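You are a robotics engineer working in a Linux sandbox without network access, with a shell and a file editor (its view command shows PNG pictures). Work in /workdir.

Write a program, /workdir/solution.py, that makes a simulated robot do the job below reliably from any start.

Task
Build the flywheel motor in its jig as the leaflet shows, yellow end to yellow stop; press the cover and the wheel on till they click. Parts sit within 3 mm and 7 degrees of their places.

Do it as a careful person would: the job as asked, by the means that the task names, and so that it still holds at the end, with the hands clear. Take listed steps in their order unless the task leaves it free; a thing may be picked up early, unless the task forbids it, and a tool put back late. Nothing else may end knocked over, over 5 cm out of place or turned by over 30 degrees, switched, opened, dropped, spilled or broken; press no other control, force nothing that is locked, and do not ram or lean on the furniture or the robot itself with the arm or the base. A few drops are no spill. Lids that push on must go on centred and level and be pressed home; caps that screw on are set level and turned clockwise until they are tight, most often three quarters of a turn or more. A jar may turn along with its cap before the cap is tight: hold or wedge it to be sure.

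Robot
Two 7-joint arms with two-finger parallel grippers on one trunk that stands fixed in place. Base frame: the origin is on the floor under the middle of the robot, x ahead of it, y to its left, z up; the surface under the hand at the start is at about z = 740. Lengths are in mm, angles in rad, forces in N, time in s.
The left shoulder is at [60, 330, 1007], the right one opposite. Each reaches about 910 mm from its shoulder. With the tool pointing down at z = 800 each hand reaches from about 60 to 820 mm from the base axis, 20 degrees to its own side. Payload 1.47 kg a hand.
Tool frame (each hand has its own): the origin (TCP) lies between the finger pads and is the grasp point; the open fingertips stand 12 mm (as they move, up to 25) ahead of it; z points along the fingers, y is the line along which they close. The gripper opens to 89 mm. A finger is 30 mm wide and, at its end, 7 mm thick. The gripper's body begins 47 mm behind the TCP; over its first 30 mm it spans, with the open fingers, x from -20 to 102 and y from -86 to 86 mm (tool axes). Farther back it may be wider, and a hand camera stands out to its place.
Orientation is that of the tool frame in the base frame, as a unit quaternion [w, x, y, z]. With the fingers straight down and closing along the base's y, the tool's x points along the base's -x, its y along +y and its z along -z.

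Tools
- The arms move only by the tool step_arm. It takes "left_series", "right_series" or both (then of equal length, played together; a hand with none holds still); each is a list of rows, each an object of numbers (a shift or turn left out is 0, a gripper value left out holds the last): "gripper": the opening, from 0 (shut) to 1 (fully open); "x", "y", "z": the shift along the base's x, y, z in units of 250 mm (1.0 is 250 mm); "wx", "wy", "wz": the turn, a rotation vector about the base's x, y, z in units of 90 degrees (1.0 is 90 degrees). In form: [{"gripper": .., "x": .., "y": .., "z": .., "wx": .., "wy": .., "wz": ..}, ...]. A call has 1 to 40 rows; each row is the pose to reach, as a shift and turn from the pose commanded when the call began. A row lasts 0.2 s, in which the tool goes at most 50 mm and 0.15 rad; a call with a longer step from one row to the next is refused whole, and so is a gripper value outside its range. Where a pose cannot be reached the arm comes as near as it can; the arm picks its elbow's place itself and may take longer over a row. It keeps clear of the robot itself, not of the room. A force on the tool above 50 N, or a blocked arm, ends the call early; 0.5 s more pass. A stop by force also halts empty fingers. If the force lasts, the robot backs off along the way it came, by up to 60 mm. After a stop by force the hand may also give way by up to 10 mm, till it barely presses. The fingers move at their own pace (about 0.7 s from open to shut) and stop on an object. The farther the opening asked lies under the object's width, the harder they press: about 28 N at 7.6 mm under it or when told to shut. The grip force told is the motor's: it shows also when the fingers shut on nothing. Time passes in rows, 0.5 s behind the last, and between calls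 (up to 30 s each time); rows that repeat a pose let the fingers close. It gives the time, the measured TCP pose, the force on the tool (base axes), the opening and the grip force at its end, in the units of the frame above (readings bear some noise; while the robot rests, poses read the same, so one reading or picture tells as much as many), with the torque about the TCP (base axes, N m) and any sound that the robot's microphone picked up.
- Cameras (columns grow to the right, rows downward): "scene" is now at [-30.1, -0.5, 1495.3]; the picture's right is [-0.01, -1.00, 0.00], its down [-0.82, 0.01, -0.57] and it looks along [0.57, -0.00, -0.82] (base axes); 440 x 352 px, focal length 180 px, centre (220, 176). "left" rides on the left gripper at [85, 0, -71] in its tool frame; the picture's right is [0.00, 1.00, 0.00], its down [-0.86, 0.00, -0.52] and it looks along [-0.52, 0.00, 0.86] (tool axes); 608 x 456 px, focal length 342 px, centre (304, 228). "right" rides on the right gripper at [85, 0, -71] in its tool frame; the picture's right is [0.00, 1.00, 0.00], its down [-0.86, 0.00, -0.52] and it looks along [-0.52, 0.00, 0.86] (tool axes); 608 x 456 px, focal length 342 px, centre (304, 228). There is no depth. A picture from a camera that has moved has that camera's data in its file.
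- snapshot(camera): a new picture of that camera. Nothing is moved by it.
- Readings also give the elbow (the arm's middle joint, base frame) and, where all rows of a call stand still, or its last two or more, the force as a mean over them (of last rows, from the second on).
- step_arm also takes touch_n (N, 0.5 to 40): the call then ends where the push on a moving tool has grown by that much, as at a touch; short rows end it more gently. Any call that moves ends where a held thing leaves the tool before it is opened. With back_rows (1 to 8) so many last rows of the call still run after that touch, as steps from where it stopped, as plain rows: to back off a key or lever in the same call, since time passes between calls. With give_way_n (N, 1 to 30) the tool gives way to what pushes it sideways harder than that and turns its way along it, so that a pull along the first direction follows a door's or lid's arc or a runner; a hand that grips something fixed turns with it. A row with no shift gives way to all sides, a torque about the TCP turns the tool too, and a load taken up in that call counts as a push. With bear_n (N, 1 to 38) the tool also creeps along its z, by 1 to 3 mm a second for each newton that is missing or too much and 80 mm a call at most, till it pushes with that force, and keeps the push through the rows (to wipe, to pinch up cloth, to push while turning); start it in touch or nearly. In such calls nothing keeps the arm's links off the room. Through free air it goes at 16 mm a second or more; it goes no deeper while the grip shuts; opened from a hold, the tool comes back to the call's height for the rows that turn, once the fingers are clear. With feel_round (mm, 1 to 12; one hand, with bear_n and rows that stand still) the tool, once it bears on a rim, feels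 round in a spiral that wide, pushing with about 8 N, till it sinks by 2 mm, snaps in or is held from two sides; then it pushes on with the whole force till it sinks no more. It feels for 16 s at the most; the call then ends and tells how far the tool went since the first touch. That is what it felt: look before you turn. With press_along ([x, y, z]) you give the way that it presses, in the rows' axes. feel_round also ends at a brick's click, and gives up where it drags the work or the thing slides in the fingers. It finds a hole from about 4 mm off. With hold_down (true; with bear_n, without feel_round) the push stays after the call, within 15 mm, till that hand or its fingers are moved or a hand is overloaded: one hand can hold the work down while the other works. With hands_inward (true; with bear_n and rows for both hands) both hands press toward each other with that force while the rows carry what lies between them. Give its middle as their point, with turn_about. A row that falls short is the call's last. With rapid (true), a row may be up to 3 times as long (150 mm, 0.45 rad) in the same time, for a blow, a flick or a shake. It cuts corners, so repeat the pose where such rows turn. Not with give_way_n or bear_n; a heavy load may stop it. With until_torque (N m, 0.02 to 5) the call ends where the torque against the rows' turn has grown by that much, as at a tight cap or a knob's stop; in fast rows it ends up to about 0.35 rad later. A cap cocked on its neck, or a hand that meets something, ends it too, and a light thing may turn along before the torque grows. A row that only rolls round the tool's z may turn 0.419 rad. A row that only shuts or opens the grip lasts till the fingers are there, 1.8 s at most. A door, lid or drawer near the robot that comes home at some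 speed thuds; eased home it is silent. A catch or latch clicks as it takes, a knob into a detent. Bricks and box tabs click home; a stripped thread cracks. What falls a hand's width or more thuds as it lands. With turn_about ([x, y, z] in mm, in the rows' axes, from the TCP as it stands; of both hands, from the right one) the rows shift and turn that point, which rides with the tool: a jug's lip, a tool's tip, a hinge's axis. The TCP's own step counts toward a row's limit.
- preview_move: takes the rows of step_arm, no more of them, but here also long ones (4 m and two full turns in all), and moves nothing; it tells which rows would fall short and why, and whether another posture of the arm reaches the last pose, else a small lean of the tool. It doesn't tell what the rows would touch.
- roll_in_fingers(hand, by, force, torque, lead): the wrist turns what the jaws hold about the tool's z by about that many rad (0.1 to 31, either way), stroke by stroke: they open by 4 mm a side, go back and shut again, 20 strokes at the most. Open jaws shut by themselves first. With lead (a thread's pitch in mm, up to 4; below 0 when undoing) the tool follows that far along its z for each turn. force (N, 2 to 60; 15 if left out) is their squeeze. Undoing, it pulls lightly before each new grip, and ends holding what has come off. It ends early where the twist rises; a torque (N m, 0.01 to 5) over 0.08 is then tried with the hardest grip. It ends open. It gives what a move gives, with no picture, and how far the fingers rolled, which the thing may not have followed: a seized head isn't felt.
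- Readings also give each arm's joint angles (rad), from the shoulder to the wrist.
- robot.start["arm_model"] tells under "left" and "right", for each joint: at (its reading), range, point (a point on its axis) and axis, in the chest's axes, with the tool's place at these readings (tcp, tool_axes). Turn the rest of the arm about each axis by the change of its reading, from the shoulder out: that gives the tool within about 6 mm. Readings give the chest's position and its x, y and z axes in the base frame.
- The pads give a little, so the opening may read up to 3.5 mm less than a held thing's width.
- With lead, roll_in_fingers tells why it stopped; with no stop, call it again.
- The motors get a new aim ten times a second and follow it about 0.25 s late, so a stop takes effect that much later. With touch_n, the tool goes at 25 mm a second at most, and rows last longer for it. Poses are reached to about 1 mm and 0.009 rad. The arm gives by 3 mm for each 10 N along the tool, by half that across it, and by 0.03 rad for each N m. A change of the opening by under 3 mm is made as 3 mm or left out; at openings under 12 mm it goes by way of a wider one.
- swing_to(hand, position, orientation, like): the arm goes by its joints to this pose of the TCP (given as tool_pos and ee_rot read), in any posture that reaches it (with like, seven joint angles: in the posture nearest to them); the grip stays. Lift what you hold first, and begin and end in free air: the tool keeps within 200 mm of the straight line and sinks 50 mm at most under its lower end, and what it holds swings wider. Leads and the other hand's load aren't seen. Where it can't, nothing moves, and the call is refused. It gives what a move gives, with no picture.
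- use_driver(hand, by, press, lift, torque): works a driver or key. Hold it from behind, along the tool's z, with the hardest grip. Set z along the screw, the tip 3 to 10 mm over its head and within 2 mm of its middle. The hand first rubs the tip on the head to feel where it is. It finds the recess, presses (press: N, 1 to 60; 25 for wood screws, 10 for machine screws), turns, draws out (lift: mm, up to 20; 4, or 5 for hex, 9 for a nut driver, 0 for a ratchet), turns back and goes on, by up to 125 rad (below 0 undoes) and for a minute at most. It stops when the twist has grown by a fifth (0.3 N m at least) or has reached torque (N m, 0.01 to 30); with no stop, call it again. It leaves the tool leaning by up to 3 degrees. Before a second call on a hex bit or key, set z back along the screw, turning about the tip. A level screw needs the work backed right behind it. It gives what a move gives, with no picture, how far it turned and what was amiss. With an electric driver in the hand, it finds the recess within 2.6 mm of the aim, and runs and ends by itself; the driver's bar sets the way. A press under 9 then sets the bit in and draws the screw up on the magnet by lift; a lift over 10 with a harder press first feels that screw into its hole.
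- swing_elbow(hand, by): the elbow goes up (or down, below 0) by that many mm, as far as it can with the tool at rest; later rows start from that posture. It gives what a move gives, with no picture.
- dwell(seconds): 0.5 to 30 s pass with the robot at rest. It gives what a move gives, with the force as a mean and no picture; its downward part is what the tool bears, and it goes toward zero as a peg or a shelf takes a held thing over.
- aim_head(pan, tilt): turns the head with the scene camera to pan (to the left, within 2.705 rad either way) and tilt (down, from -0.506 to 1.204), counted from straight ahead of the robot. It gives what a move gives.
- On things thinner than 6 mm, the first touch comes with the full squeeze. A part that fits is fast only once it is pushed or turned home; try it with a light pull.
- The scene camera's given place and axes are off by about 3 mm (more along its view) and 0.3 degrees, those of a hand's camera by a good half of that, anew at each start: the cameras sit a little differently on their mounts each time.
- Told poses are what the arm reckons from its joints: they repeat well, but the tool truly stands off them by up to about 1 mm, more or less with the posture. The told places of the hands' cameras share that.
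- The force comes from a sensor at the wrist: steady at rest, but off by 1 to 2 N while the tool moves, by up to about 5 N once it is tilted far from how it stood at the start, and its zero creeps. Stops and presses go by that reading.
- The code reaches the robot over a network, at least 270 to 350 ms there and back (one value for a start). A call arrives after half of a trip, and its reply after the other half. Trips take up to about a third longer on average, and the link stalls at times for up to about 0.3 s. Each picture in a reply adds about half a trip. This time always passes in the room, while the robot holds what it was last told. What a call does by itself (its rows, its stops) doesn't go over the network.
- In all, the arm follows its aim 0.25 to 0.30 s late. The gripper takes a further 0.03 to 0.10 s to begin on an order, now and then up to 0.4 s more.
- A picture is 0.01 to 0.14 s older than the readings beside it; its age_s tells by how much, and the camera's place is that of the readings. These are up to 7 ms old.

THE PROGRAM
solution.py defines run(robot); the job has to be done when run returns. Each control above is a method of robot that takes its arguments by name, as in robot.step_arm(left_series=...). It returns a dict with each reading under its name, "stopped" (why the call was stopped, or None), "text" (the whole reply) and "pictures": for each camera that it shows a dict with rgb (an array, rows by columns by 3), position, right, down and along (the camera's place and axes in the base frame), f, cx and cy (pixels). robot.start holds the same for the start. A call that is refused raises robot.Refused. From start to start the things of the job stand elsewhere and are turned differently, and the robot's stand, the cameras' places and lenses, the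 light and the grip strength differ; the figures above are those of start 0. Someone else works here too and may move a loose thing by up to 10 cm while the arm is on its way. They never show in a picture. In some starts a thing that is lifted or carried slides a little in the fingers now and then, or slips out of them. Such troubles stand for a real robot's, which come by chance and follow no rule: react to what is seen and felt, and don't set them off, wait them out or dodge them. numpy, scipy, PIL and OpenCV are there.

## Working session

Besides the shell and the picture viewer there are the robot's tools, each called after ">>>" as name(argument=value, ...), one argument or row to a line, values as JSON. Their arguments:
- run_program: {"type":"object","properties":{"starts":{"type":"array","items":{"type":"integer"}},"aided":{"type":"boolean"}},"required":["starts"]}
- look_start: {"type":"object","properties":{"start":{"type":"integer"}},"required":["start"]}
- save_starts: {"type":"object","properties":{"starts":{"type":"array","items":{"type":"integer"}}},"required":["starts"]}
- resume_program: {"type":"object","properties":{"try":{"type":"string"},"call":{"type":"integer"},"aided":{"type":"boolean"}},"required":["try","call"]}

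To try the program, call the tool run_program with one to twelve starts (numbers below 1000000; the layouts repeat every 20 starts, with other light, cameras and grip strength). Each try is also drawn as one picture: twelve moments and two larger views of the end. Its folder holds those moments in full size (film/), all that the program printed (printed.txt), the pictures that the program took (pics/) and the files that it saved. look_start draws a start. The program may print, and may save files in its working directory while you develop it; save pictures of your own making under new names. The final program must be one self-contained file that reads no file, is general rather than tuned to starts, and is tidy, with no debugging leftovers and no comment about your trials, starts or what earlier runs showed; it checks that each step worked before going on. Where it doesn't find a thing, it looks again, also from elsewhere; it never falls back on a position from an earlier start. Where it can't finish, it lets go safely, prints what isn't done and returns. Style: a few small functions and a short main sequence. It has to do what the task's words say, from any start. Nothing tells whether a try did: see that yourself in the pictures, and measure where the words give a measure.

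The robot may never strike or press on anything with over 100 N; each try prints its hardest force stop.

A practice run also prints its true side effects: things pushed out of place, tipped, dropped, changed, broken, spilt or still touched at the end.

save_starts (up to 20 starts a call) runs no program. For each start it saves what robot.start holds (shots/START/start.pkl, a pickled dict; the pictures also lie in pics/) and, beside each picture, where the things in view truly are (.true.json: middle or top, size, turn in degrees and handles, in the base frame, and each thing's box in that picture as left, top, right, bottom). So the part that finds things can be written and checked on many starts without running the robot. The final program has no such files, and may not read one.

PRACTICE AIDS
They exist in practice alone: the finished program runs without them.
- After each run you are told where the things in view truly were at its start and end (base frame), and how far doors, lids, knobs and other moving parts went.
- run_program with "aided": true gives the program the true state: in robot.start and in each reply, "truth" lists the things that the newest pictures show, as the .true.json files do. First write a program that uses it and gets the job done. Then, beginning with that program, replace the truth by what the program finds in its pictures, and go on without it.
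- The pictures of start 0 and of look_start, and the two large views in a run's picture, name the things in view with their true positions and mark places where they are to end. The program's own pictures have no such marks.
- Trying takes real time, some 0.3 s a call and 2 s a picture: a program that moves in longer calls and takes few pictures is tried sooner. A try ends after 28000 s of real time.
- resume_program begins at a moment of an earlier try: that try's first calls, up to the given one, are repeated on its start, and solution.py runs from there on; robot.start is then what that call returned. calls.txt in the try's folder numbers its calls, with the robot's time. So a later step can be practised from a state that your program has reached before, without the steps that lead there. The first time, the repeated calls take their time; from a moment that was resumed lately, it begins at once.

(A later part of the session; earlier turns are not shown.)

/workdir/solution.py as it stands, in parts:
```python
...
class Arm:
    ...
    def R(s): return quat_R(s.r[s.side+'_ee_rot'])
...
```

View /workdir/runs/003_start2/film.png

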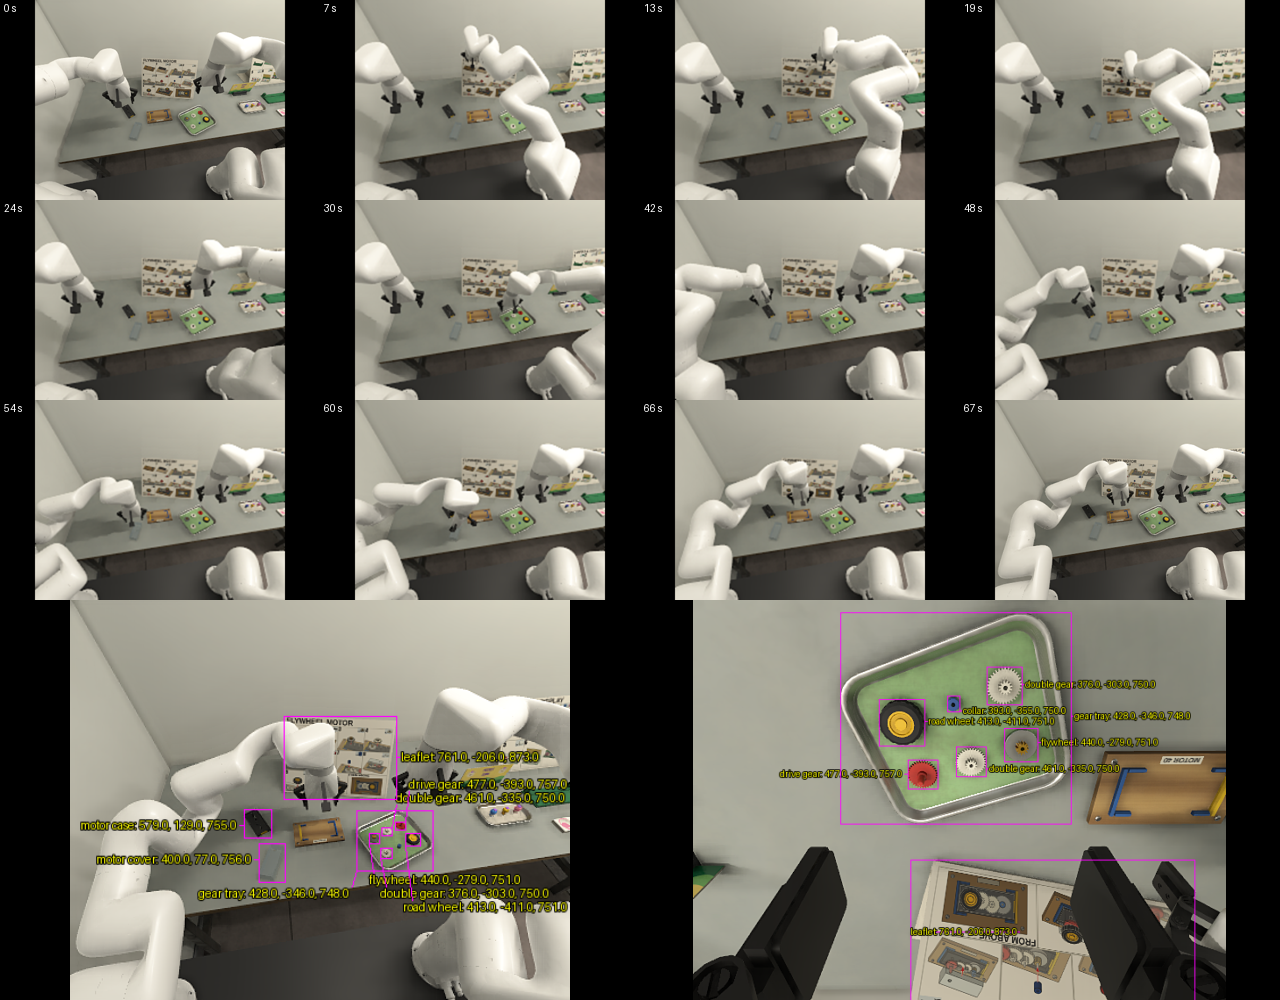

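```bash
cd /workdir; ls -R runs/003_start2; cat runs/003_start2/calls.txt | cut -c1-250
```

```text
runs/003_start2:
calls.txt
film
film.png
pics
printed.txt
solution.py

runs/003_start2/film:
00_0s.png
01_7s.png
02_13s.png
03_19s.png
04_24s.png
05_30s.png
06_42s.png
07_48s.png
08_54s.png
09_60s.png
10_66s.png
11_67s.png

runs/003_start2/pics:
000_left.json
000_left.png
000_right.json
000_right.png
000_scene.json
000_scene.png
003_right.json
003_right.png
006_right.json
006_right.png
008_right.json
008_right.png
010_right.json
010_right.png
013_right.json
013_right.png
016_right.json
016_right.png
018_right.json
018_right.png
022_right.json
022_right.png
025_right.json
025_right.png
027_right.json
027_right.png
029_right.json
029_right.png
033_left.json
033_left.png
035_left.json
035_left.png
038_left.json
038_left.png
041_left.json
041_left.png
045_left.json
045_left.png
047_left.json
047_left.png
050_left.json
050_left.png
054_left.json
054_left.png
1 1.7 s step_arm
2 4.0 s step_arm
3 4.3 s snapshot
4 7.2 s step_arm
5 7.6 s snapshot
6 10.0 s step_arm
7 10.4 s snapshot
8 12.2 s step_arm
9 12.5 s snapshot
10 15.6 s step_arm
11 16.2 s snapshot
12 18.9 s step_arm
13 19.2 s snapshot
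14 21.6 s step_arm
15 22.1 s snapshot
16 24.3 s step_arm
17 26.7 s step_arm
18 27.2 s snapshot
19 30.1 s step_arm
20 30.4 s snapshot
21 32.1 s step_arm
22 32.4 s snapshot
23 34.1 s step_arm
24 34.5 s snapshot
25 36.6 s step_arm
26 39.1 s step_arm
27 39.5 s snapshot
28 41.3 s step_arm
29 41.8 s snapshot
30 46.0 s step_arm
31 46.3 s snapshot
32 48.3 s step_arm
33 48.7 s snapshot
34 52.5 s step_arm
35 53.8 s step_arm
36 54.2 s snapshot
37 57.0 s step_arm
38 57.4 s snapshot
39 59.9 s step_arm
40 60.3 s snapshot
41 63.4 s step_arm
42 66.1 s step_arm
43 66.5 s snapshot
```

```bash
cd /workdir; python3 -c "
from PIL import Image
P='runs/003_start2/pics/'
im=Image.open(P+'003_right.png').rotate(180).resize((1216,912),Image.LANCZOS); im.save('view/l0.png')
W=Image.new('RGB',(608*3,456*2))
for i,n in enumerate(['006','008','010','013','016','018']):
    W.paste(Image.open(P+n+'_right.png').rotate(180),((i%3)*608,(i//3)*456))
W.save('view/l1.png')
"
```

```text
(no output)
```

View /workdir/view/l0.png

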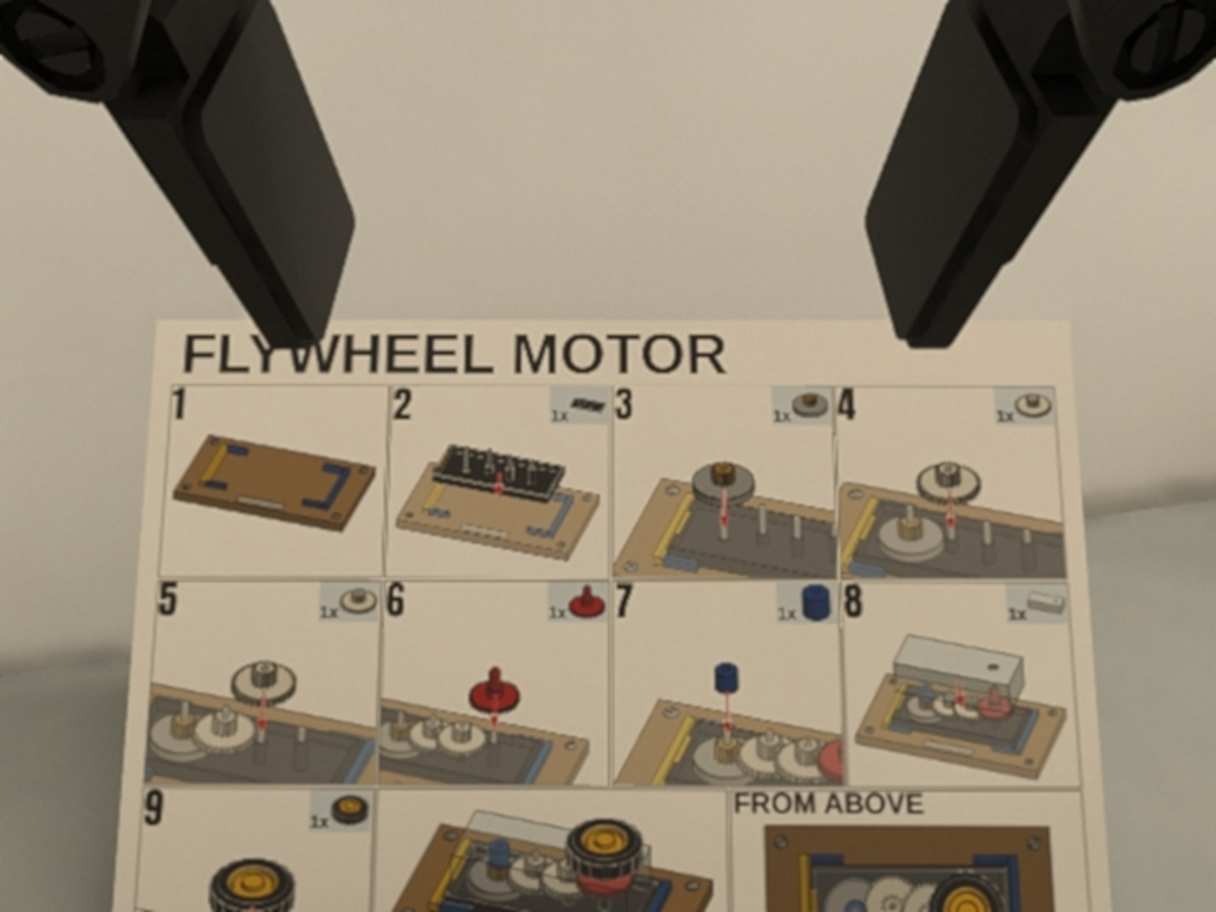

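View /workdir/view/l1.png

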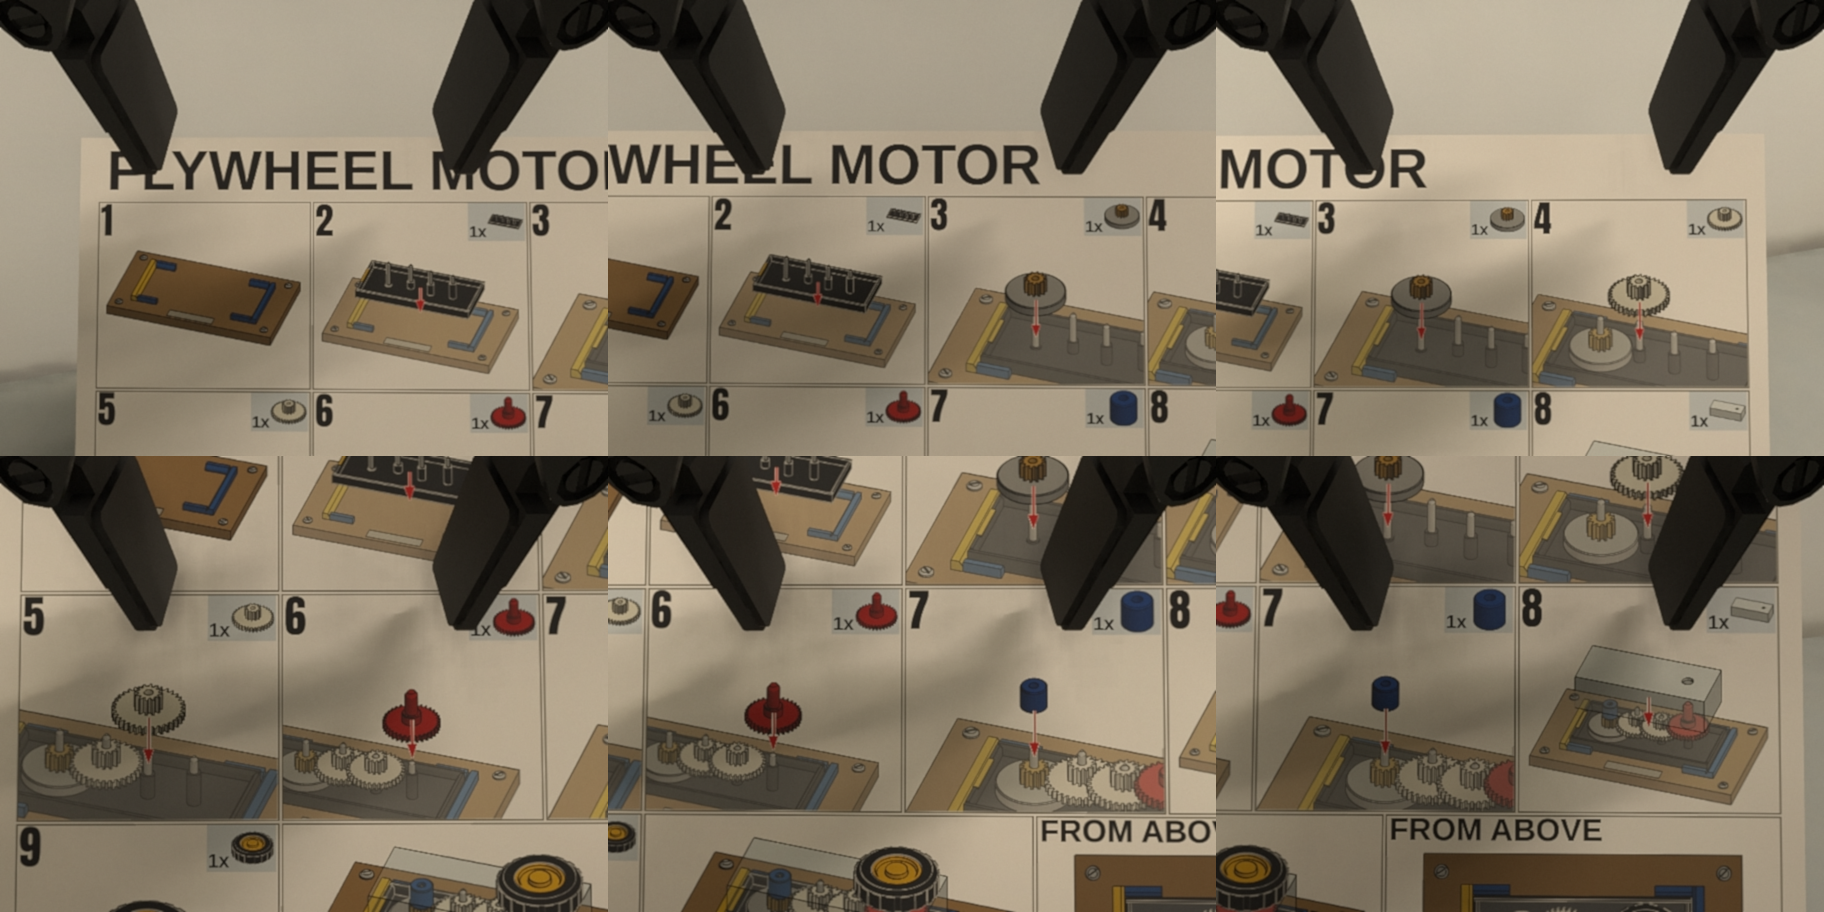

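```bash
cd /workdir; python3 -c "
from PIL import Image
P='runs/003_start2/pics/'
W=Image.new('RGB',(608*3,456*2))
for i,n in enumerate(['022_right','025_right','027_right','029_right','054_left','033_left']):
    W.paste(Image.open(P+n+'.png').rotate(180),((i%3)*608,(i//3)*456))
W.save('view/a.png')
W=Image.new('RGB',(608*3,456*2))
for i,n in enumerate(['035_left','038_left','041_left','045_left','047_left','050_left']):
    W.paste(Image.open(P+n+'.png').rotate(180),((i%3)*608,(i//3)*456))
W.save('view/b.png')
"
```

```text
(no output)
```

View /workdir/view/a.png

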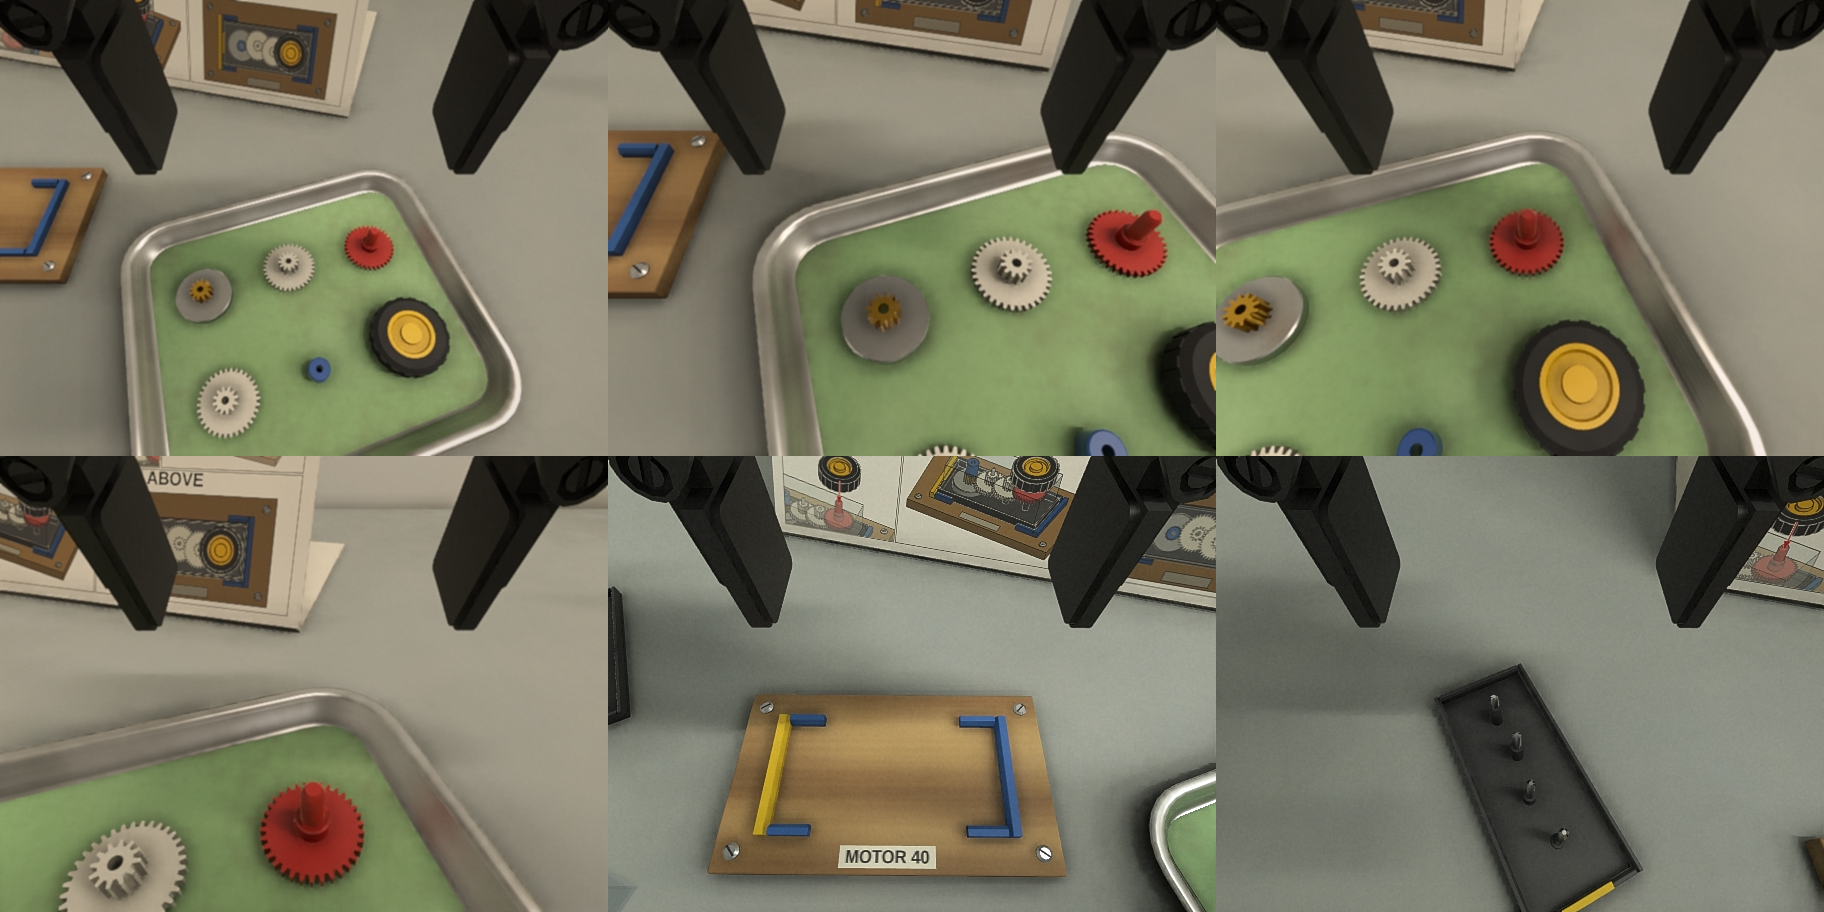

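View /workdir/view/b.png

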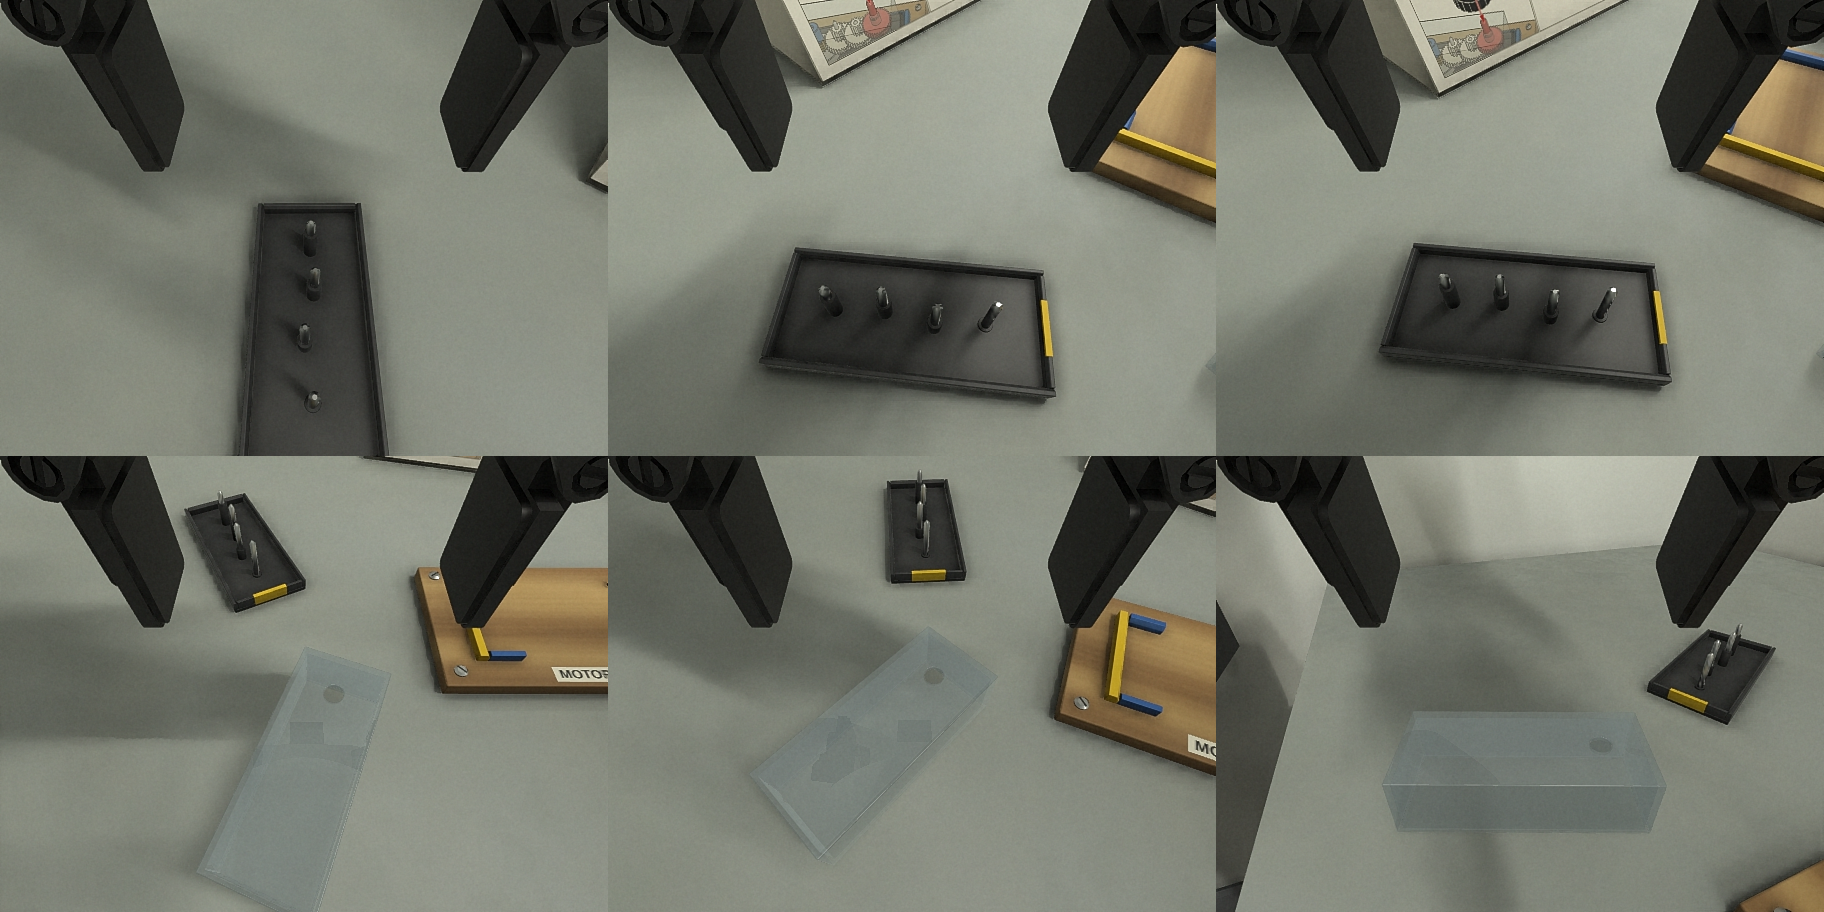

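```bash
cd /workdir; mkdir -p dev; cat > dev/lib.py <<'EOF'
import json, numpy as np, cv2, pickle, glob
from PIL import Image
def load(path):
    path=path.replace('.png','')
    c=json.load(open(path+'.json'))
    for k in ('position','right','down','along'): c[k]=np.array(c[k],float)
    c['rgb']=np.array(Image.open(path+'.png').convert('RGB'))
    return c
def project(c,P):
    d=np.asarray(P,float)-c['position']
    z=d@c['along']
    return np.stack([c['cx']+c['f']*(d@c['right'])/z, c['cy']+c['f']*(d@c['down'])/z],-1)
def ray(c,uv):
    uv=np.asarray(uv,float)
    return c['along']+((uv[...,0:1]-c['cx'])*c['right']+(uv[...,1:2]-c['cy'])*c['down'])/c['f']
def onplane(c,uv,z):
    r=ray(c,uv); return c['position']+r*((z-c['position'][2])/r[...,2:3])
def ortho(c,centre,yaw,z,half=(80,50),res=0.2,grid=10):
    u=np.arange(-half[0],half[0],res); v=np.arange(half[1],-half[1],-res)
    U,V=np.meshgrid(u,v); a=np.radians(yaw)
    P=np.stack([centre[0]+U*np.cos(a)-V*np.sin(a),centre[1]+U*np.sin(a)+V*np.cos(a),np.full_like(U,z)],-1)
    uv=(project(c,P)-0.5).astype(np.float32)
    im=cv2.remap(c['rgb'],uv[...,0],uv[...,1],cv2.INTER_CUBIC)
    if grid:
        for x in np.arange(-(half[0]//grid)*grid,half[0],grid):
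            for y in np.arange(-(half[1]//grid)*grid,half[1],grid):
                cv2.drawMarker(im,(int(round((x+half[0])/res)),int(round((half[1]-y)/res))),(255,0,0) if x and y else (0,255,0),cv2.MARKER_CROSS,5,1)
    return im
def gamma(im,g=0.6): return (255*(im/255.)**g).astype(np.uint8)
def save(im,name): Image.fromarray(im).save('/workdir/view/'+name+'.png')
def montage(ims,cols):
    h=max(i.shape[0] for i in ims); w=max(i.shape[1] for i in ims)
    rows=(len(ims)+cols-1)//cols
    W=np.zeros((rows*h,cols*w,3),np.uint8)
    for k,i in enumerate(ims):
        if i.ndim==2: i=np.dstack([i]*3)
        W[(k//cols)*h:(k//cols)*h+i.shape[0],(k%cols)*w:(k%cols)*w+i.shape[1]]=i
    return W
def crop(c,box,s=4,g=1.0):
    im=c['rgb'][box[1]:box[3],box[0]:box[2]]
    return gamma(cv2.resize(im,None,fx=s,fy=s,interpolation=cv2.INTER_CUBIC),g)
EOF
cat > dev/t1.py <<'EOF'
from lib import *
P='/workdir/runs/003_start2/pics/'
ims=[]
for n in ('033','035','038'):
    c=load(P+n+'_left')
    for z in (748,771):
        ims.append(gamma(ortho(c,(579,129),26,z,(75,40),0.17),0.5))
save(montage(ims,2),'a')
EOF
cd dev; python3 t1.py
```

```text
(no output)
```

View /workdir/view/a.png

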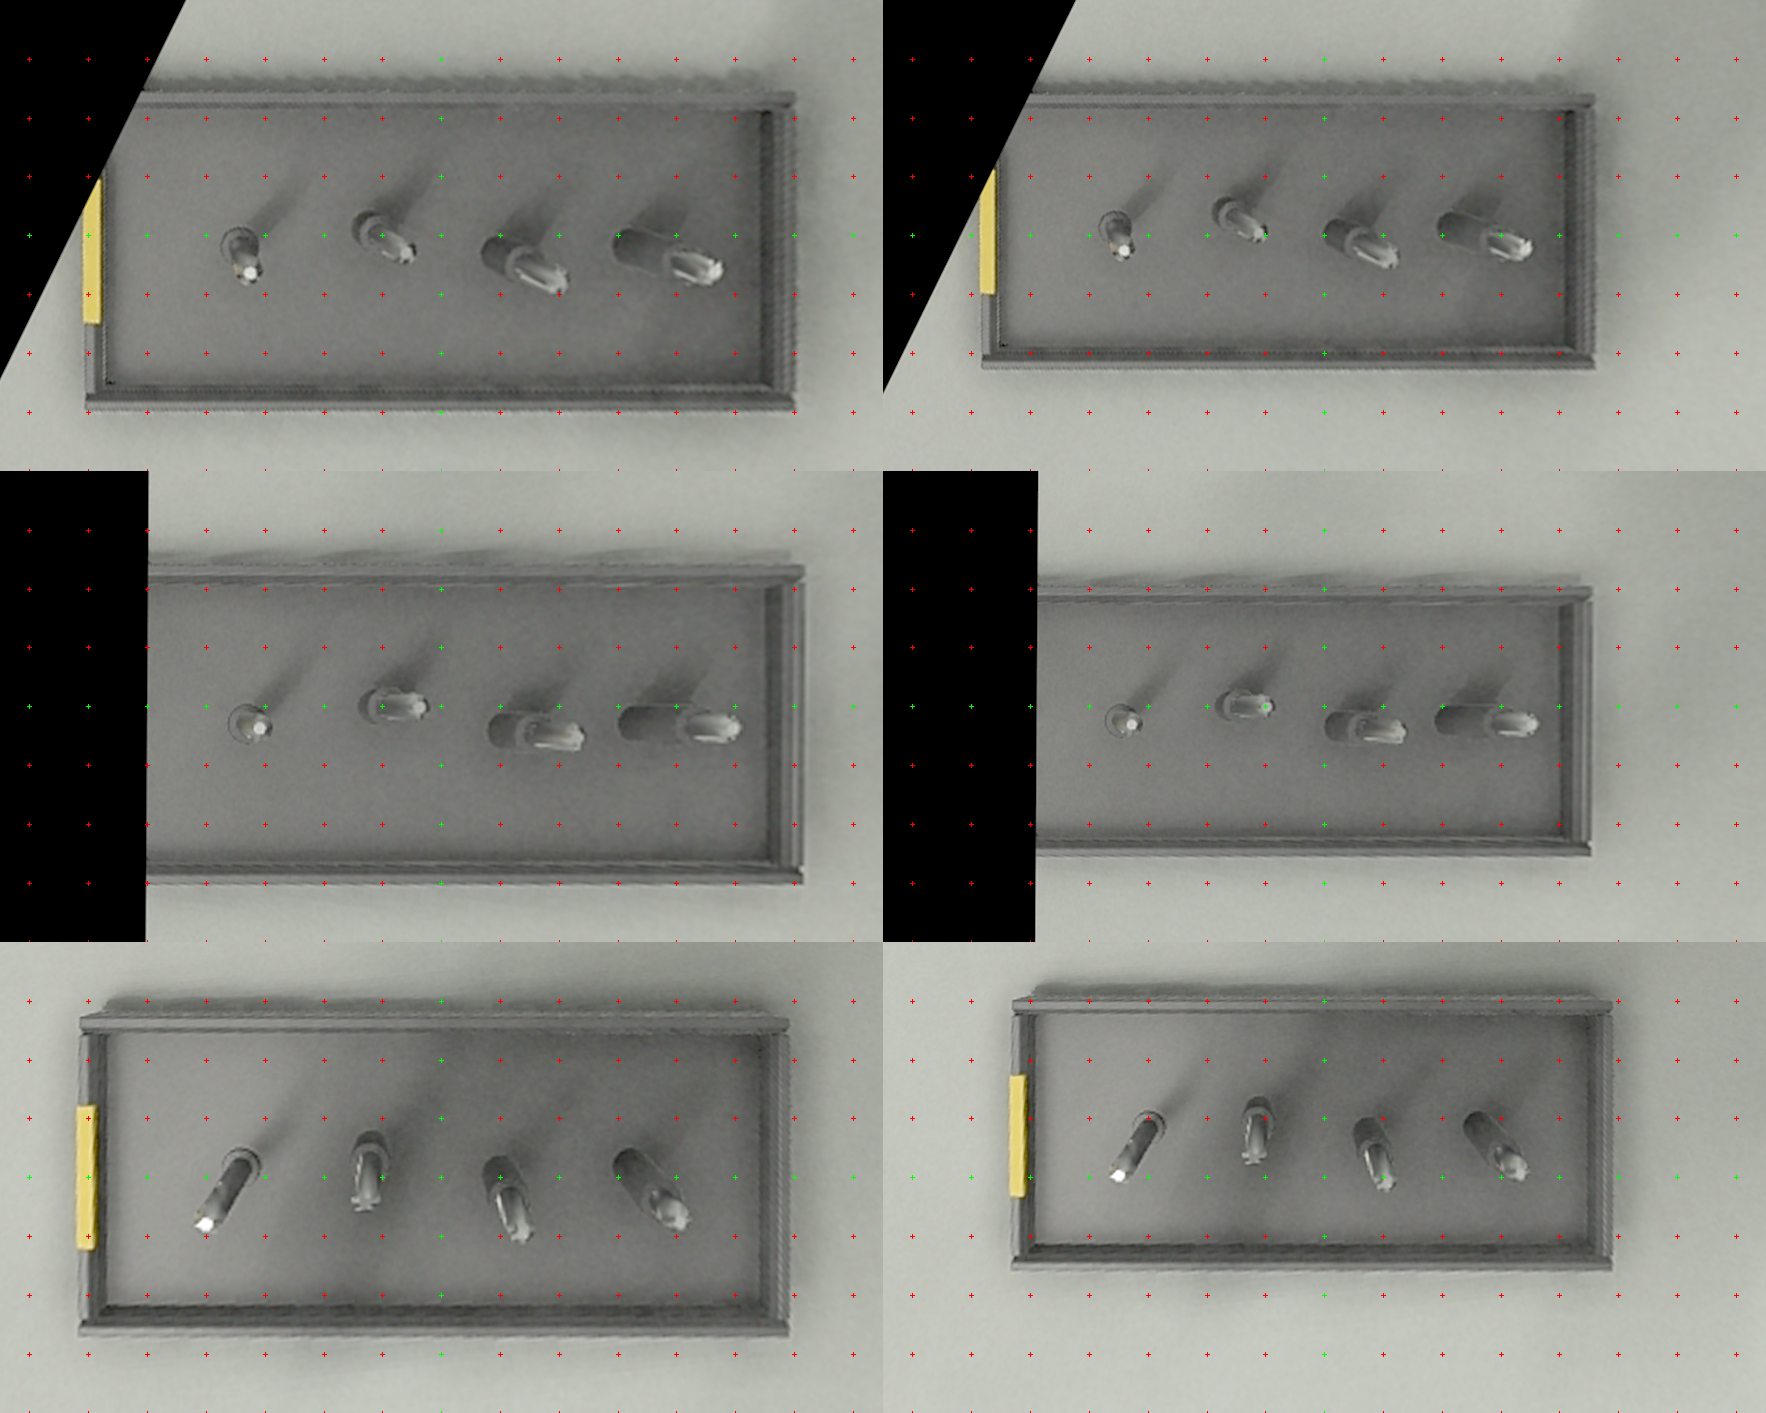

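```bash
cd /workdir/dev; cat > t2.py <<'EOF'
from lib import *
from scipy.spatial.transform import Rotation as Rot
ims=[]
for i in (0,3,7,10):
    c=load(f'/workdir/shots/{i}/pics/000_left')
    ims.append(crop(c,(0,260,608,456),1.5,0.5))
    c=load(f'/workdir/shots/{i}/pics/000_right')
    ims.append(crop(c,(0,260,608,456),1.5,0.5))
save(montage(ims,2),'a')
for i in range(20):
    d=pickle.load(open(f'/workdir/shots/{i}/start.pkl','rb'))
    for s in ('left','right'):
        q=d[s+'_ee_rot'];R=Rot.from_quat([q[1],q[2],q[3],q[0]]).inv();c=d['pictures'][s]
        print(i,s,np.round(R.apply(c['position']-d[s+'_tool_pos']),1),np.round(R.apply(c['along']),4),np.round(R.apply(c['right']),4),d[s+'_opening'])
EOF
python3 t2.py
```

```text
0 left [ 84.1   0.6 -70.5] [-0.5163 -0.0012  0.8564] [-1.2e-03  1.0e+00  7.0e-04] 88.8
0 right [ 84.9  -0.2 -69.9] [-0.517  -0.0011  0.856 ] [-7.e-04  1.e+00  7.e-04] 88.8
1 left [ 84.7  -1.6 -70.4] [-5.176e-01 -3.000e-04  8.556e-01] [0.0012 1.     0.0011] 88.9
1 right [ 85.5  -0.2 -70.1] [-5.163e-01  3.000e-04  8.563e-01] [6.e-04 1.e+00 1.e-04] 88.9
2 left [ 83.7   0.7 -70.4] [-0.5169 -0.0013  0.856 ] [-1.5e-03  1.0e+00  6.0e-04] 88.7
2 right [ 84.9  -0.3 -69.5] [-0.5175 -0.0015  0.8557] [-2.e-03  1.e+00  5.e-04] 88.7
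3 left [ 86.    0.9 -70.4] [-5.187e-01 -2.000e-04  8.550e-01] [-7.e-04  1.e+00 -2.e-04] 88.8
3 right [ 84.9   0.5 -69.6] [-5.190e-01 -1.000e-04  8.547e-01] [-1.1e-03  1.0e+00 -5.0e-04] 88.8
4 left [ 84.7  -1.1 -70.7] [-0.5177 -0.001   0.8556] [-2.e-04  1.e+00  1.e-03] 88.7
4 right [ 85.3  -0.2 -70. ] [-0.518  -0.0017  0.8554] [-0.0016  1.      0.001 ] 88.7
5 left [ 86.8   0.1 -70.6] [-5.172e-01  8.000e-04  8.558e-01] [ 1.e-03  1.e+00 -5.e-04] 88.7
5 right [ 85.    0.3 -69.9] [-5.172e-01  7.000e-04  8.559e-01] [1.4e-03 1.0e+00 1.0e-04] 88.7
6 left [ 84.8  -1.1 -70.6] [-5.152e-01 -7.000e-04  8.570e-01] [0.0011 1.     0.0015] 88.8
6 right [ 85.3   0.  -69.9] [-5.162e-01 -6.000e-04  8.565e-01] [0.0012 1.     0.0015] 88.8
7 left [ 84.4  -0.9 -70.6] [-5.172e-01 -3.000e-04  8.558e-01] [2.e-04 1.e+00 6.e-04] 88.9
7 right [ 85.4  -0.3 -69.9] [-5.171e-01 -6.000e-04  8.559e-01] [3.e-04 1.e+00 9.e-04] 88.9
8 left [ 83.6   0.6 -70.6] [-5.163e-01 -8.000e-04  8.564e-01] [-1.e-03  1.e+00  4.e-04] 89.0
8 right [ 85.   -0.3 -69.6] [-5.17e-01 -1.00e-04  8.56e-01] [-2.e-04  1.e+00  0.e+00] 89.0
9 left [ 85.4  -1.7 -70.2] [-5.176e-01  2.000e-04  8.557e-01] [1.8e-03 1.0e+00 9.0e-04] 88.7
9 right [ 85.4   0.3 -69.5] [-0.5169 -0.001   0.856 ] [6.0e-04 1.0e+00 1.5e-03] 88.7
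10 left [ 86.3  -0.5 -70.6] [-0.5207  0.001   0.8537] [-3.0e-04  1.0e+00 -1.3e-03] 88.8
10 right [ 85.4   0.3 -69.6] [-5.202e-01  6.000e-04  8.541e-01] [-7.0e-04  1.0e+00 -1.1e-03] 88.8
11 left [ 86.5  -0.1 -70.7] [-5.164e-01  5.000e-04  8.564e-01] [1.7e-03 1.0e+00 4.0e-04] 88.8
11 right [ 85.3   0.3 -69.4] [-0.5156 -0.0009  0.8568] [6.0e-04 1.0e+00 1.4e-03] 88.8
12 left [ 85.1  -1.  -70.3] [-5.184e-01 -2.000e-04  8.551e-01] [-2.e-04  1.e+00  1.e-04] 88.7
12 right [ 85.2   0.  -69.9] [-5.178e-01  5.000e-04  8.555e-01] [ 6.e-04  1.e+00 -3.e-04] 88.7
13 left [ 85.5   1.1 -70.3] [-0.5174 -0.0012  0.8557] [-8.e-04  1.e+00  9.e-04] 88.7
13 right [ 84.9   0.  -70.1] [-0.5172 -0.0009  0.8559] [-2.e-04  1.e+00  9.e-04] 88.7
14 left [ 86.4  -0.8 -70.8] [-5.165e-01  7.000e-04  8.563e-01] [ 0.e+00  1.e+00 -7.e-04] 88.8
14 right [ 85.4   0.3 -69.6] [-5.166e-01  3.000e-04  8.563e-01] [ 3.e-04  1.e+00 -2.e-04] 88.8
15 left [ 86.2  -1.  -70.7] [-0.5177 -0.0012  0.8556] [-1.4e-03  1.0e+00  6.0e-04] 88.9
15 right [ 85.6   0.2 -69.8] [-5.181e-01 -6.000e-04  8.554e-01] [-2.e-04  1.e+00  5.e-04] 88.9
16 left [ 84.4   1.3 -70.4] [-0.5158  0.001   0.8567] [ 4.e-04  1.e+00 -9.e-04] 88.8
16 right [ 84.6  -0.1 -69.7] [-5.159e-01  3.000e-04  8.567e-01] [3.e-04 1.e+00 0.e+00] 88.8
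17 left [ 84.    0.2 -70.7] [-5.180e-01 -3.000e-04  8.554e-01] [-2.e-04  1.e+00  2.e-04] 88.9
17 right [ 85.1  -0.3 -70. ] [-5.177e-01 -8.000e-04  8.556e-01] [4.0e-04 1.0e+00 1.1e-03] 88.9
18 left [ 84.3   1.2 -70.6] [-5.171e-01  1.000e-04  8.560e-01] [1.2e-03 1.0e+00 6.0e-04] 88.8
18 right [ 84.6   0.1 -70. ] [-0.5166 -0.0011  0.8562] [2.0e-04 1.0e+00 1.4e-03] 88.8
19 left [ 86.2  -0.3 -70.3] [-0.5174 -0.0018  0.8557] [-7.0e-04  1.0e+00  1.7e-03] 88.8
19 right [ 85.1   0.2 -69.9] [-0.5173 -0.0014  0.8559] [-0.      1.      0.0016] 88.8
```

View /workdir/view/a.png

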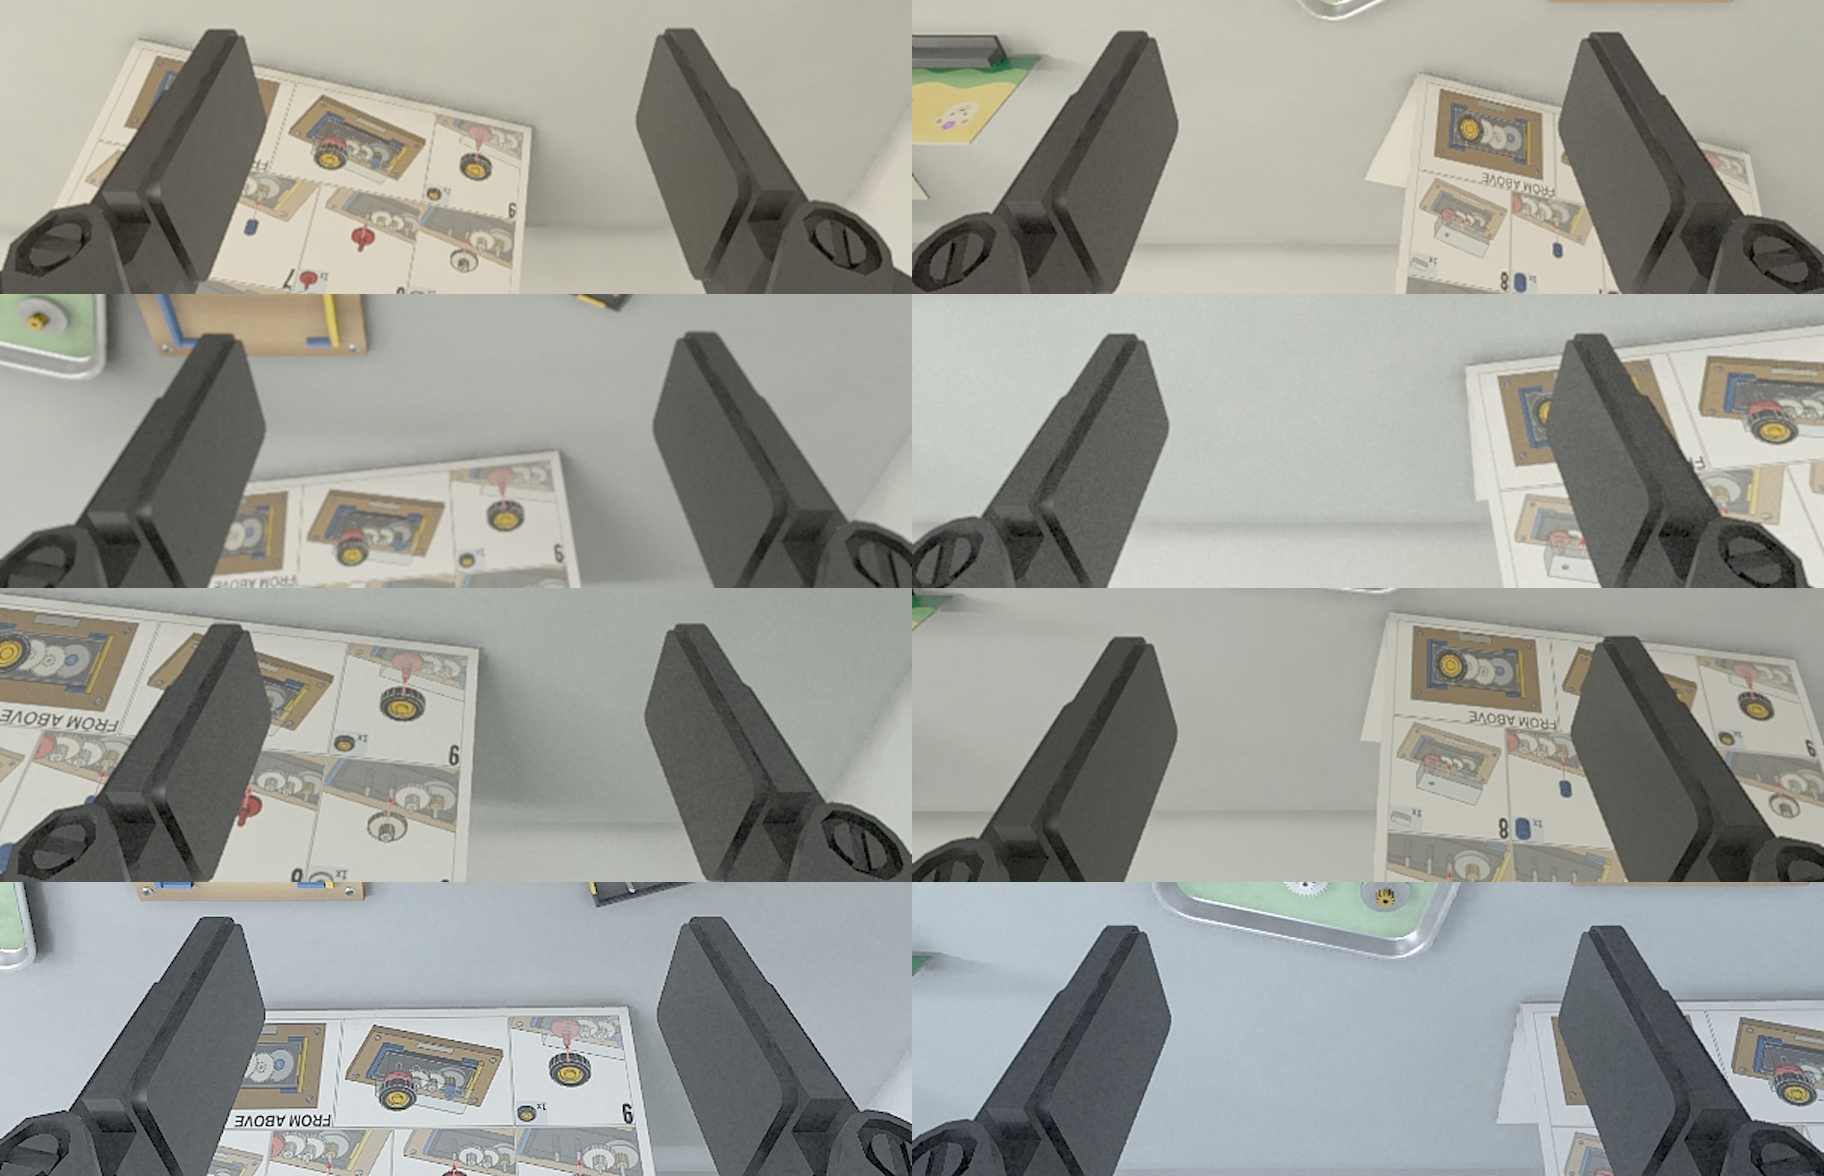

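```bash
cd /workdir; cat > dev/arm.py <<'EOF'
import numpy as np, json, time
from scipy.spatial.transform import Rotation as Rot

def quat_R(q): return Rot.from_quat([q[1],q[2],q[3],q[0]])
DOWN = quat_R([0,0,1,0])
def pose(yaw=0, pitch=0):
    return Rot.from_euler('z',yaw,degrees=True)*Rot.from_euler('y',-pitch,degrees=True)*DOWN
import pickle
LOG=[]
class Arm:
    def __init__(s, robot, side):
        s.robot=robot; s.side=side; s.r=robot.start
    @property
    def p(s): return np.array(s.r[s.side+'_tool_pos'])
    @property
    def R(s): return quat_R(s.r[s.side+'_ee_rot'])
    @property
    def yaw(s):
        v=s.R.apply([-1,0,0]); return np.degrees(np.arctan2(v[1],v[0]))
    def show(s,tag=''):
        r=s.r;k=s.side+'_'
        print(tag,s.side,'t',r['time_s'],'p',s.p,'yaw %.1f'%s.yaw,'F',r[k+'wrist_force'],'T',r[k+'torque'],'op',r[k+'opening'],r[k+'grasp_force'],'el',r[k+'elbow'],'q',r[k+'joint angles'],r['stopped'])
    def rows(s,rows,**kw):
        out=[]
        for d,w,g in rows:
            row=dict(zip(('x','y','z','wx','wy','wz'),[float(v) for v in np.r_[np.array(d)/250,np.array(w)/(np.pi/2)]]))
            if g is not None: row['gripper']=float(g)
            out.append(row)
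        s.r=s.robot.step_arm(**{s.side+'_series':out},**kw)
        return s.r
    def go(s,p,R=None,grip=None,step=45,hold=0,**kw):
        d=np.array(p)-s.p
        w=np.zeros(3) if R is None else (R*s.R.inv()).as_rotvec()
        n=int(max(1,np.ceil(np.linalg.norm(d)/step),np.ceil(np.linalg.norm(w)/0.14)))
        s.rows([(d*min(1,k/n),w*min(1,k/n),grip) for k in range(1,n+1+hold)],**kw)
        s.show(str(np.round(p,1)))
        return s.r
    def grip(s,mm):
        s.rows([([0,0,0],[0,0,0],mm/89)]*2); s.show('grip %s'%mm)
    def snap(s,tag):
        r=s.robot.snapshot(camera=s.side)
        c=dict(r['pictures'][s.side]); c['tool']=s.p; c['q']=s.r[s.side+'_ee_rot']; c['opening']=s.r[s.side+'_opening']; c['side']=s.side; c['tag']=tag
        LOG.append(c)
        print('   cam in tool',np.round(s.R.inv().apply(c['position']-s.p),1),'in base off',np.round(c['position']-s.p-s.R.apply([85,0,-70]),1), list(r.keys()))
        return c
    def look(s,target,dist,yaw,pitch,grip=None,tag='',lean=-0.15):
        R=pose(yaw,pitch)
        ray=np.array([-0.52,0,0.856])*1.0-np.array([0.856,0,0.52])*lean
        ray/=np.linalg.norm(ray)
        p=np.array(target)-R.apply(np.array([85,0,-71])+ray*dist)
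        s.go(p,R,grip,hold=1)
        return s.snap(tag)
def dump(): pickle.dump(LOG,open('log.pkl','wb'))
EOF
cat dev/arm.py > solution.py; cat >> solution.py <<'EOF'

def run(robot):
    L=Arm(robot,'left'); Rr=Arm(robot,'right')
    Rr.snap('open'); L.snap('open')
    # fingertip length against the opening
    L.go([450,230,800],pose(0))
    for op in (89,70,55,47,35,25,15,12,6,0):
        L.go([450,230,775],pose(0),grip=op/89,hold=3)
        L.snap('op%d'%op)
        L.go([450,230,745],step=1.5,touch_n=2)
        r=robot.dwell(seconds=0.5); L.r=r; L.show('touch %d'%op)
    L.go([450,230,900],pose(0),grip=1)
    c=[579,129,750]
    for yaw,pitch in ((26,0),(71,0),(116,0),(116,20),(161,0),(206,0)):
        L.look(c,165,yaw,pitch,tag='case')
    L.go([450,130,900],pose(100))
    c=[400,77,765]
    for yaw,pitch in ((159,0),(114,0),(69,0),(69,20),(0,0)):
        L.look(c,165,yaw,pitch,tag='cover')
    L.go([450,230,950],pose(0))
    c=[505,-115,750]
    Rr.go([450,-250,950])
    for yaw,pitch in ((0,0),(0,20),(-45,0),(-90,0)):
        Rr.look(c,190,yaw,pitch,tag='jig')
    for yaw,pitch in ((-90,0),(-90,25),(0,25),(0,0)):
        Rr.look([440,-350,750],190,yaw,pitch,tag='tray')
    print(Rr.r['text'])
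    dump()
EOF
```

```text
(no output)
```

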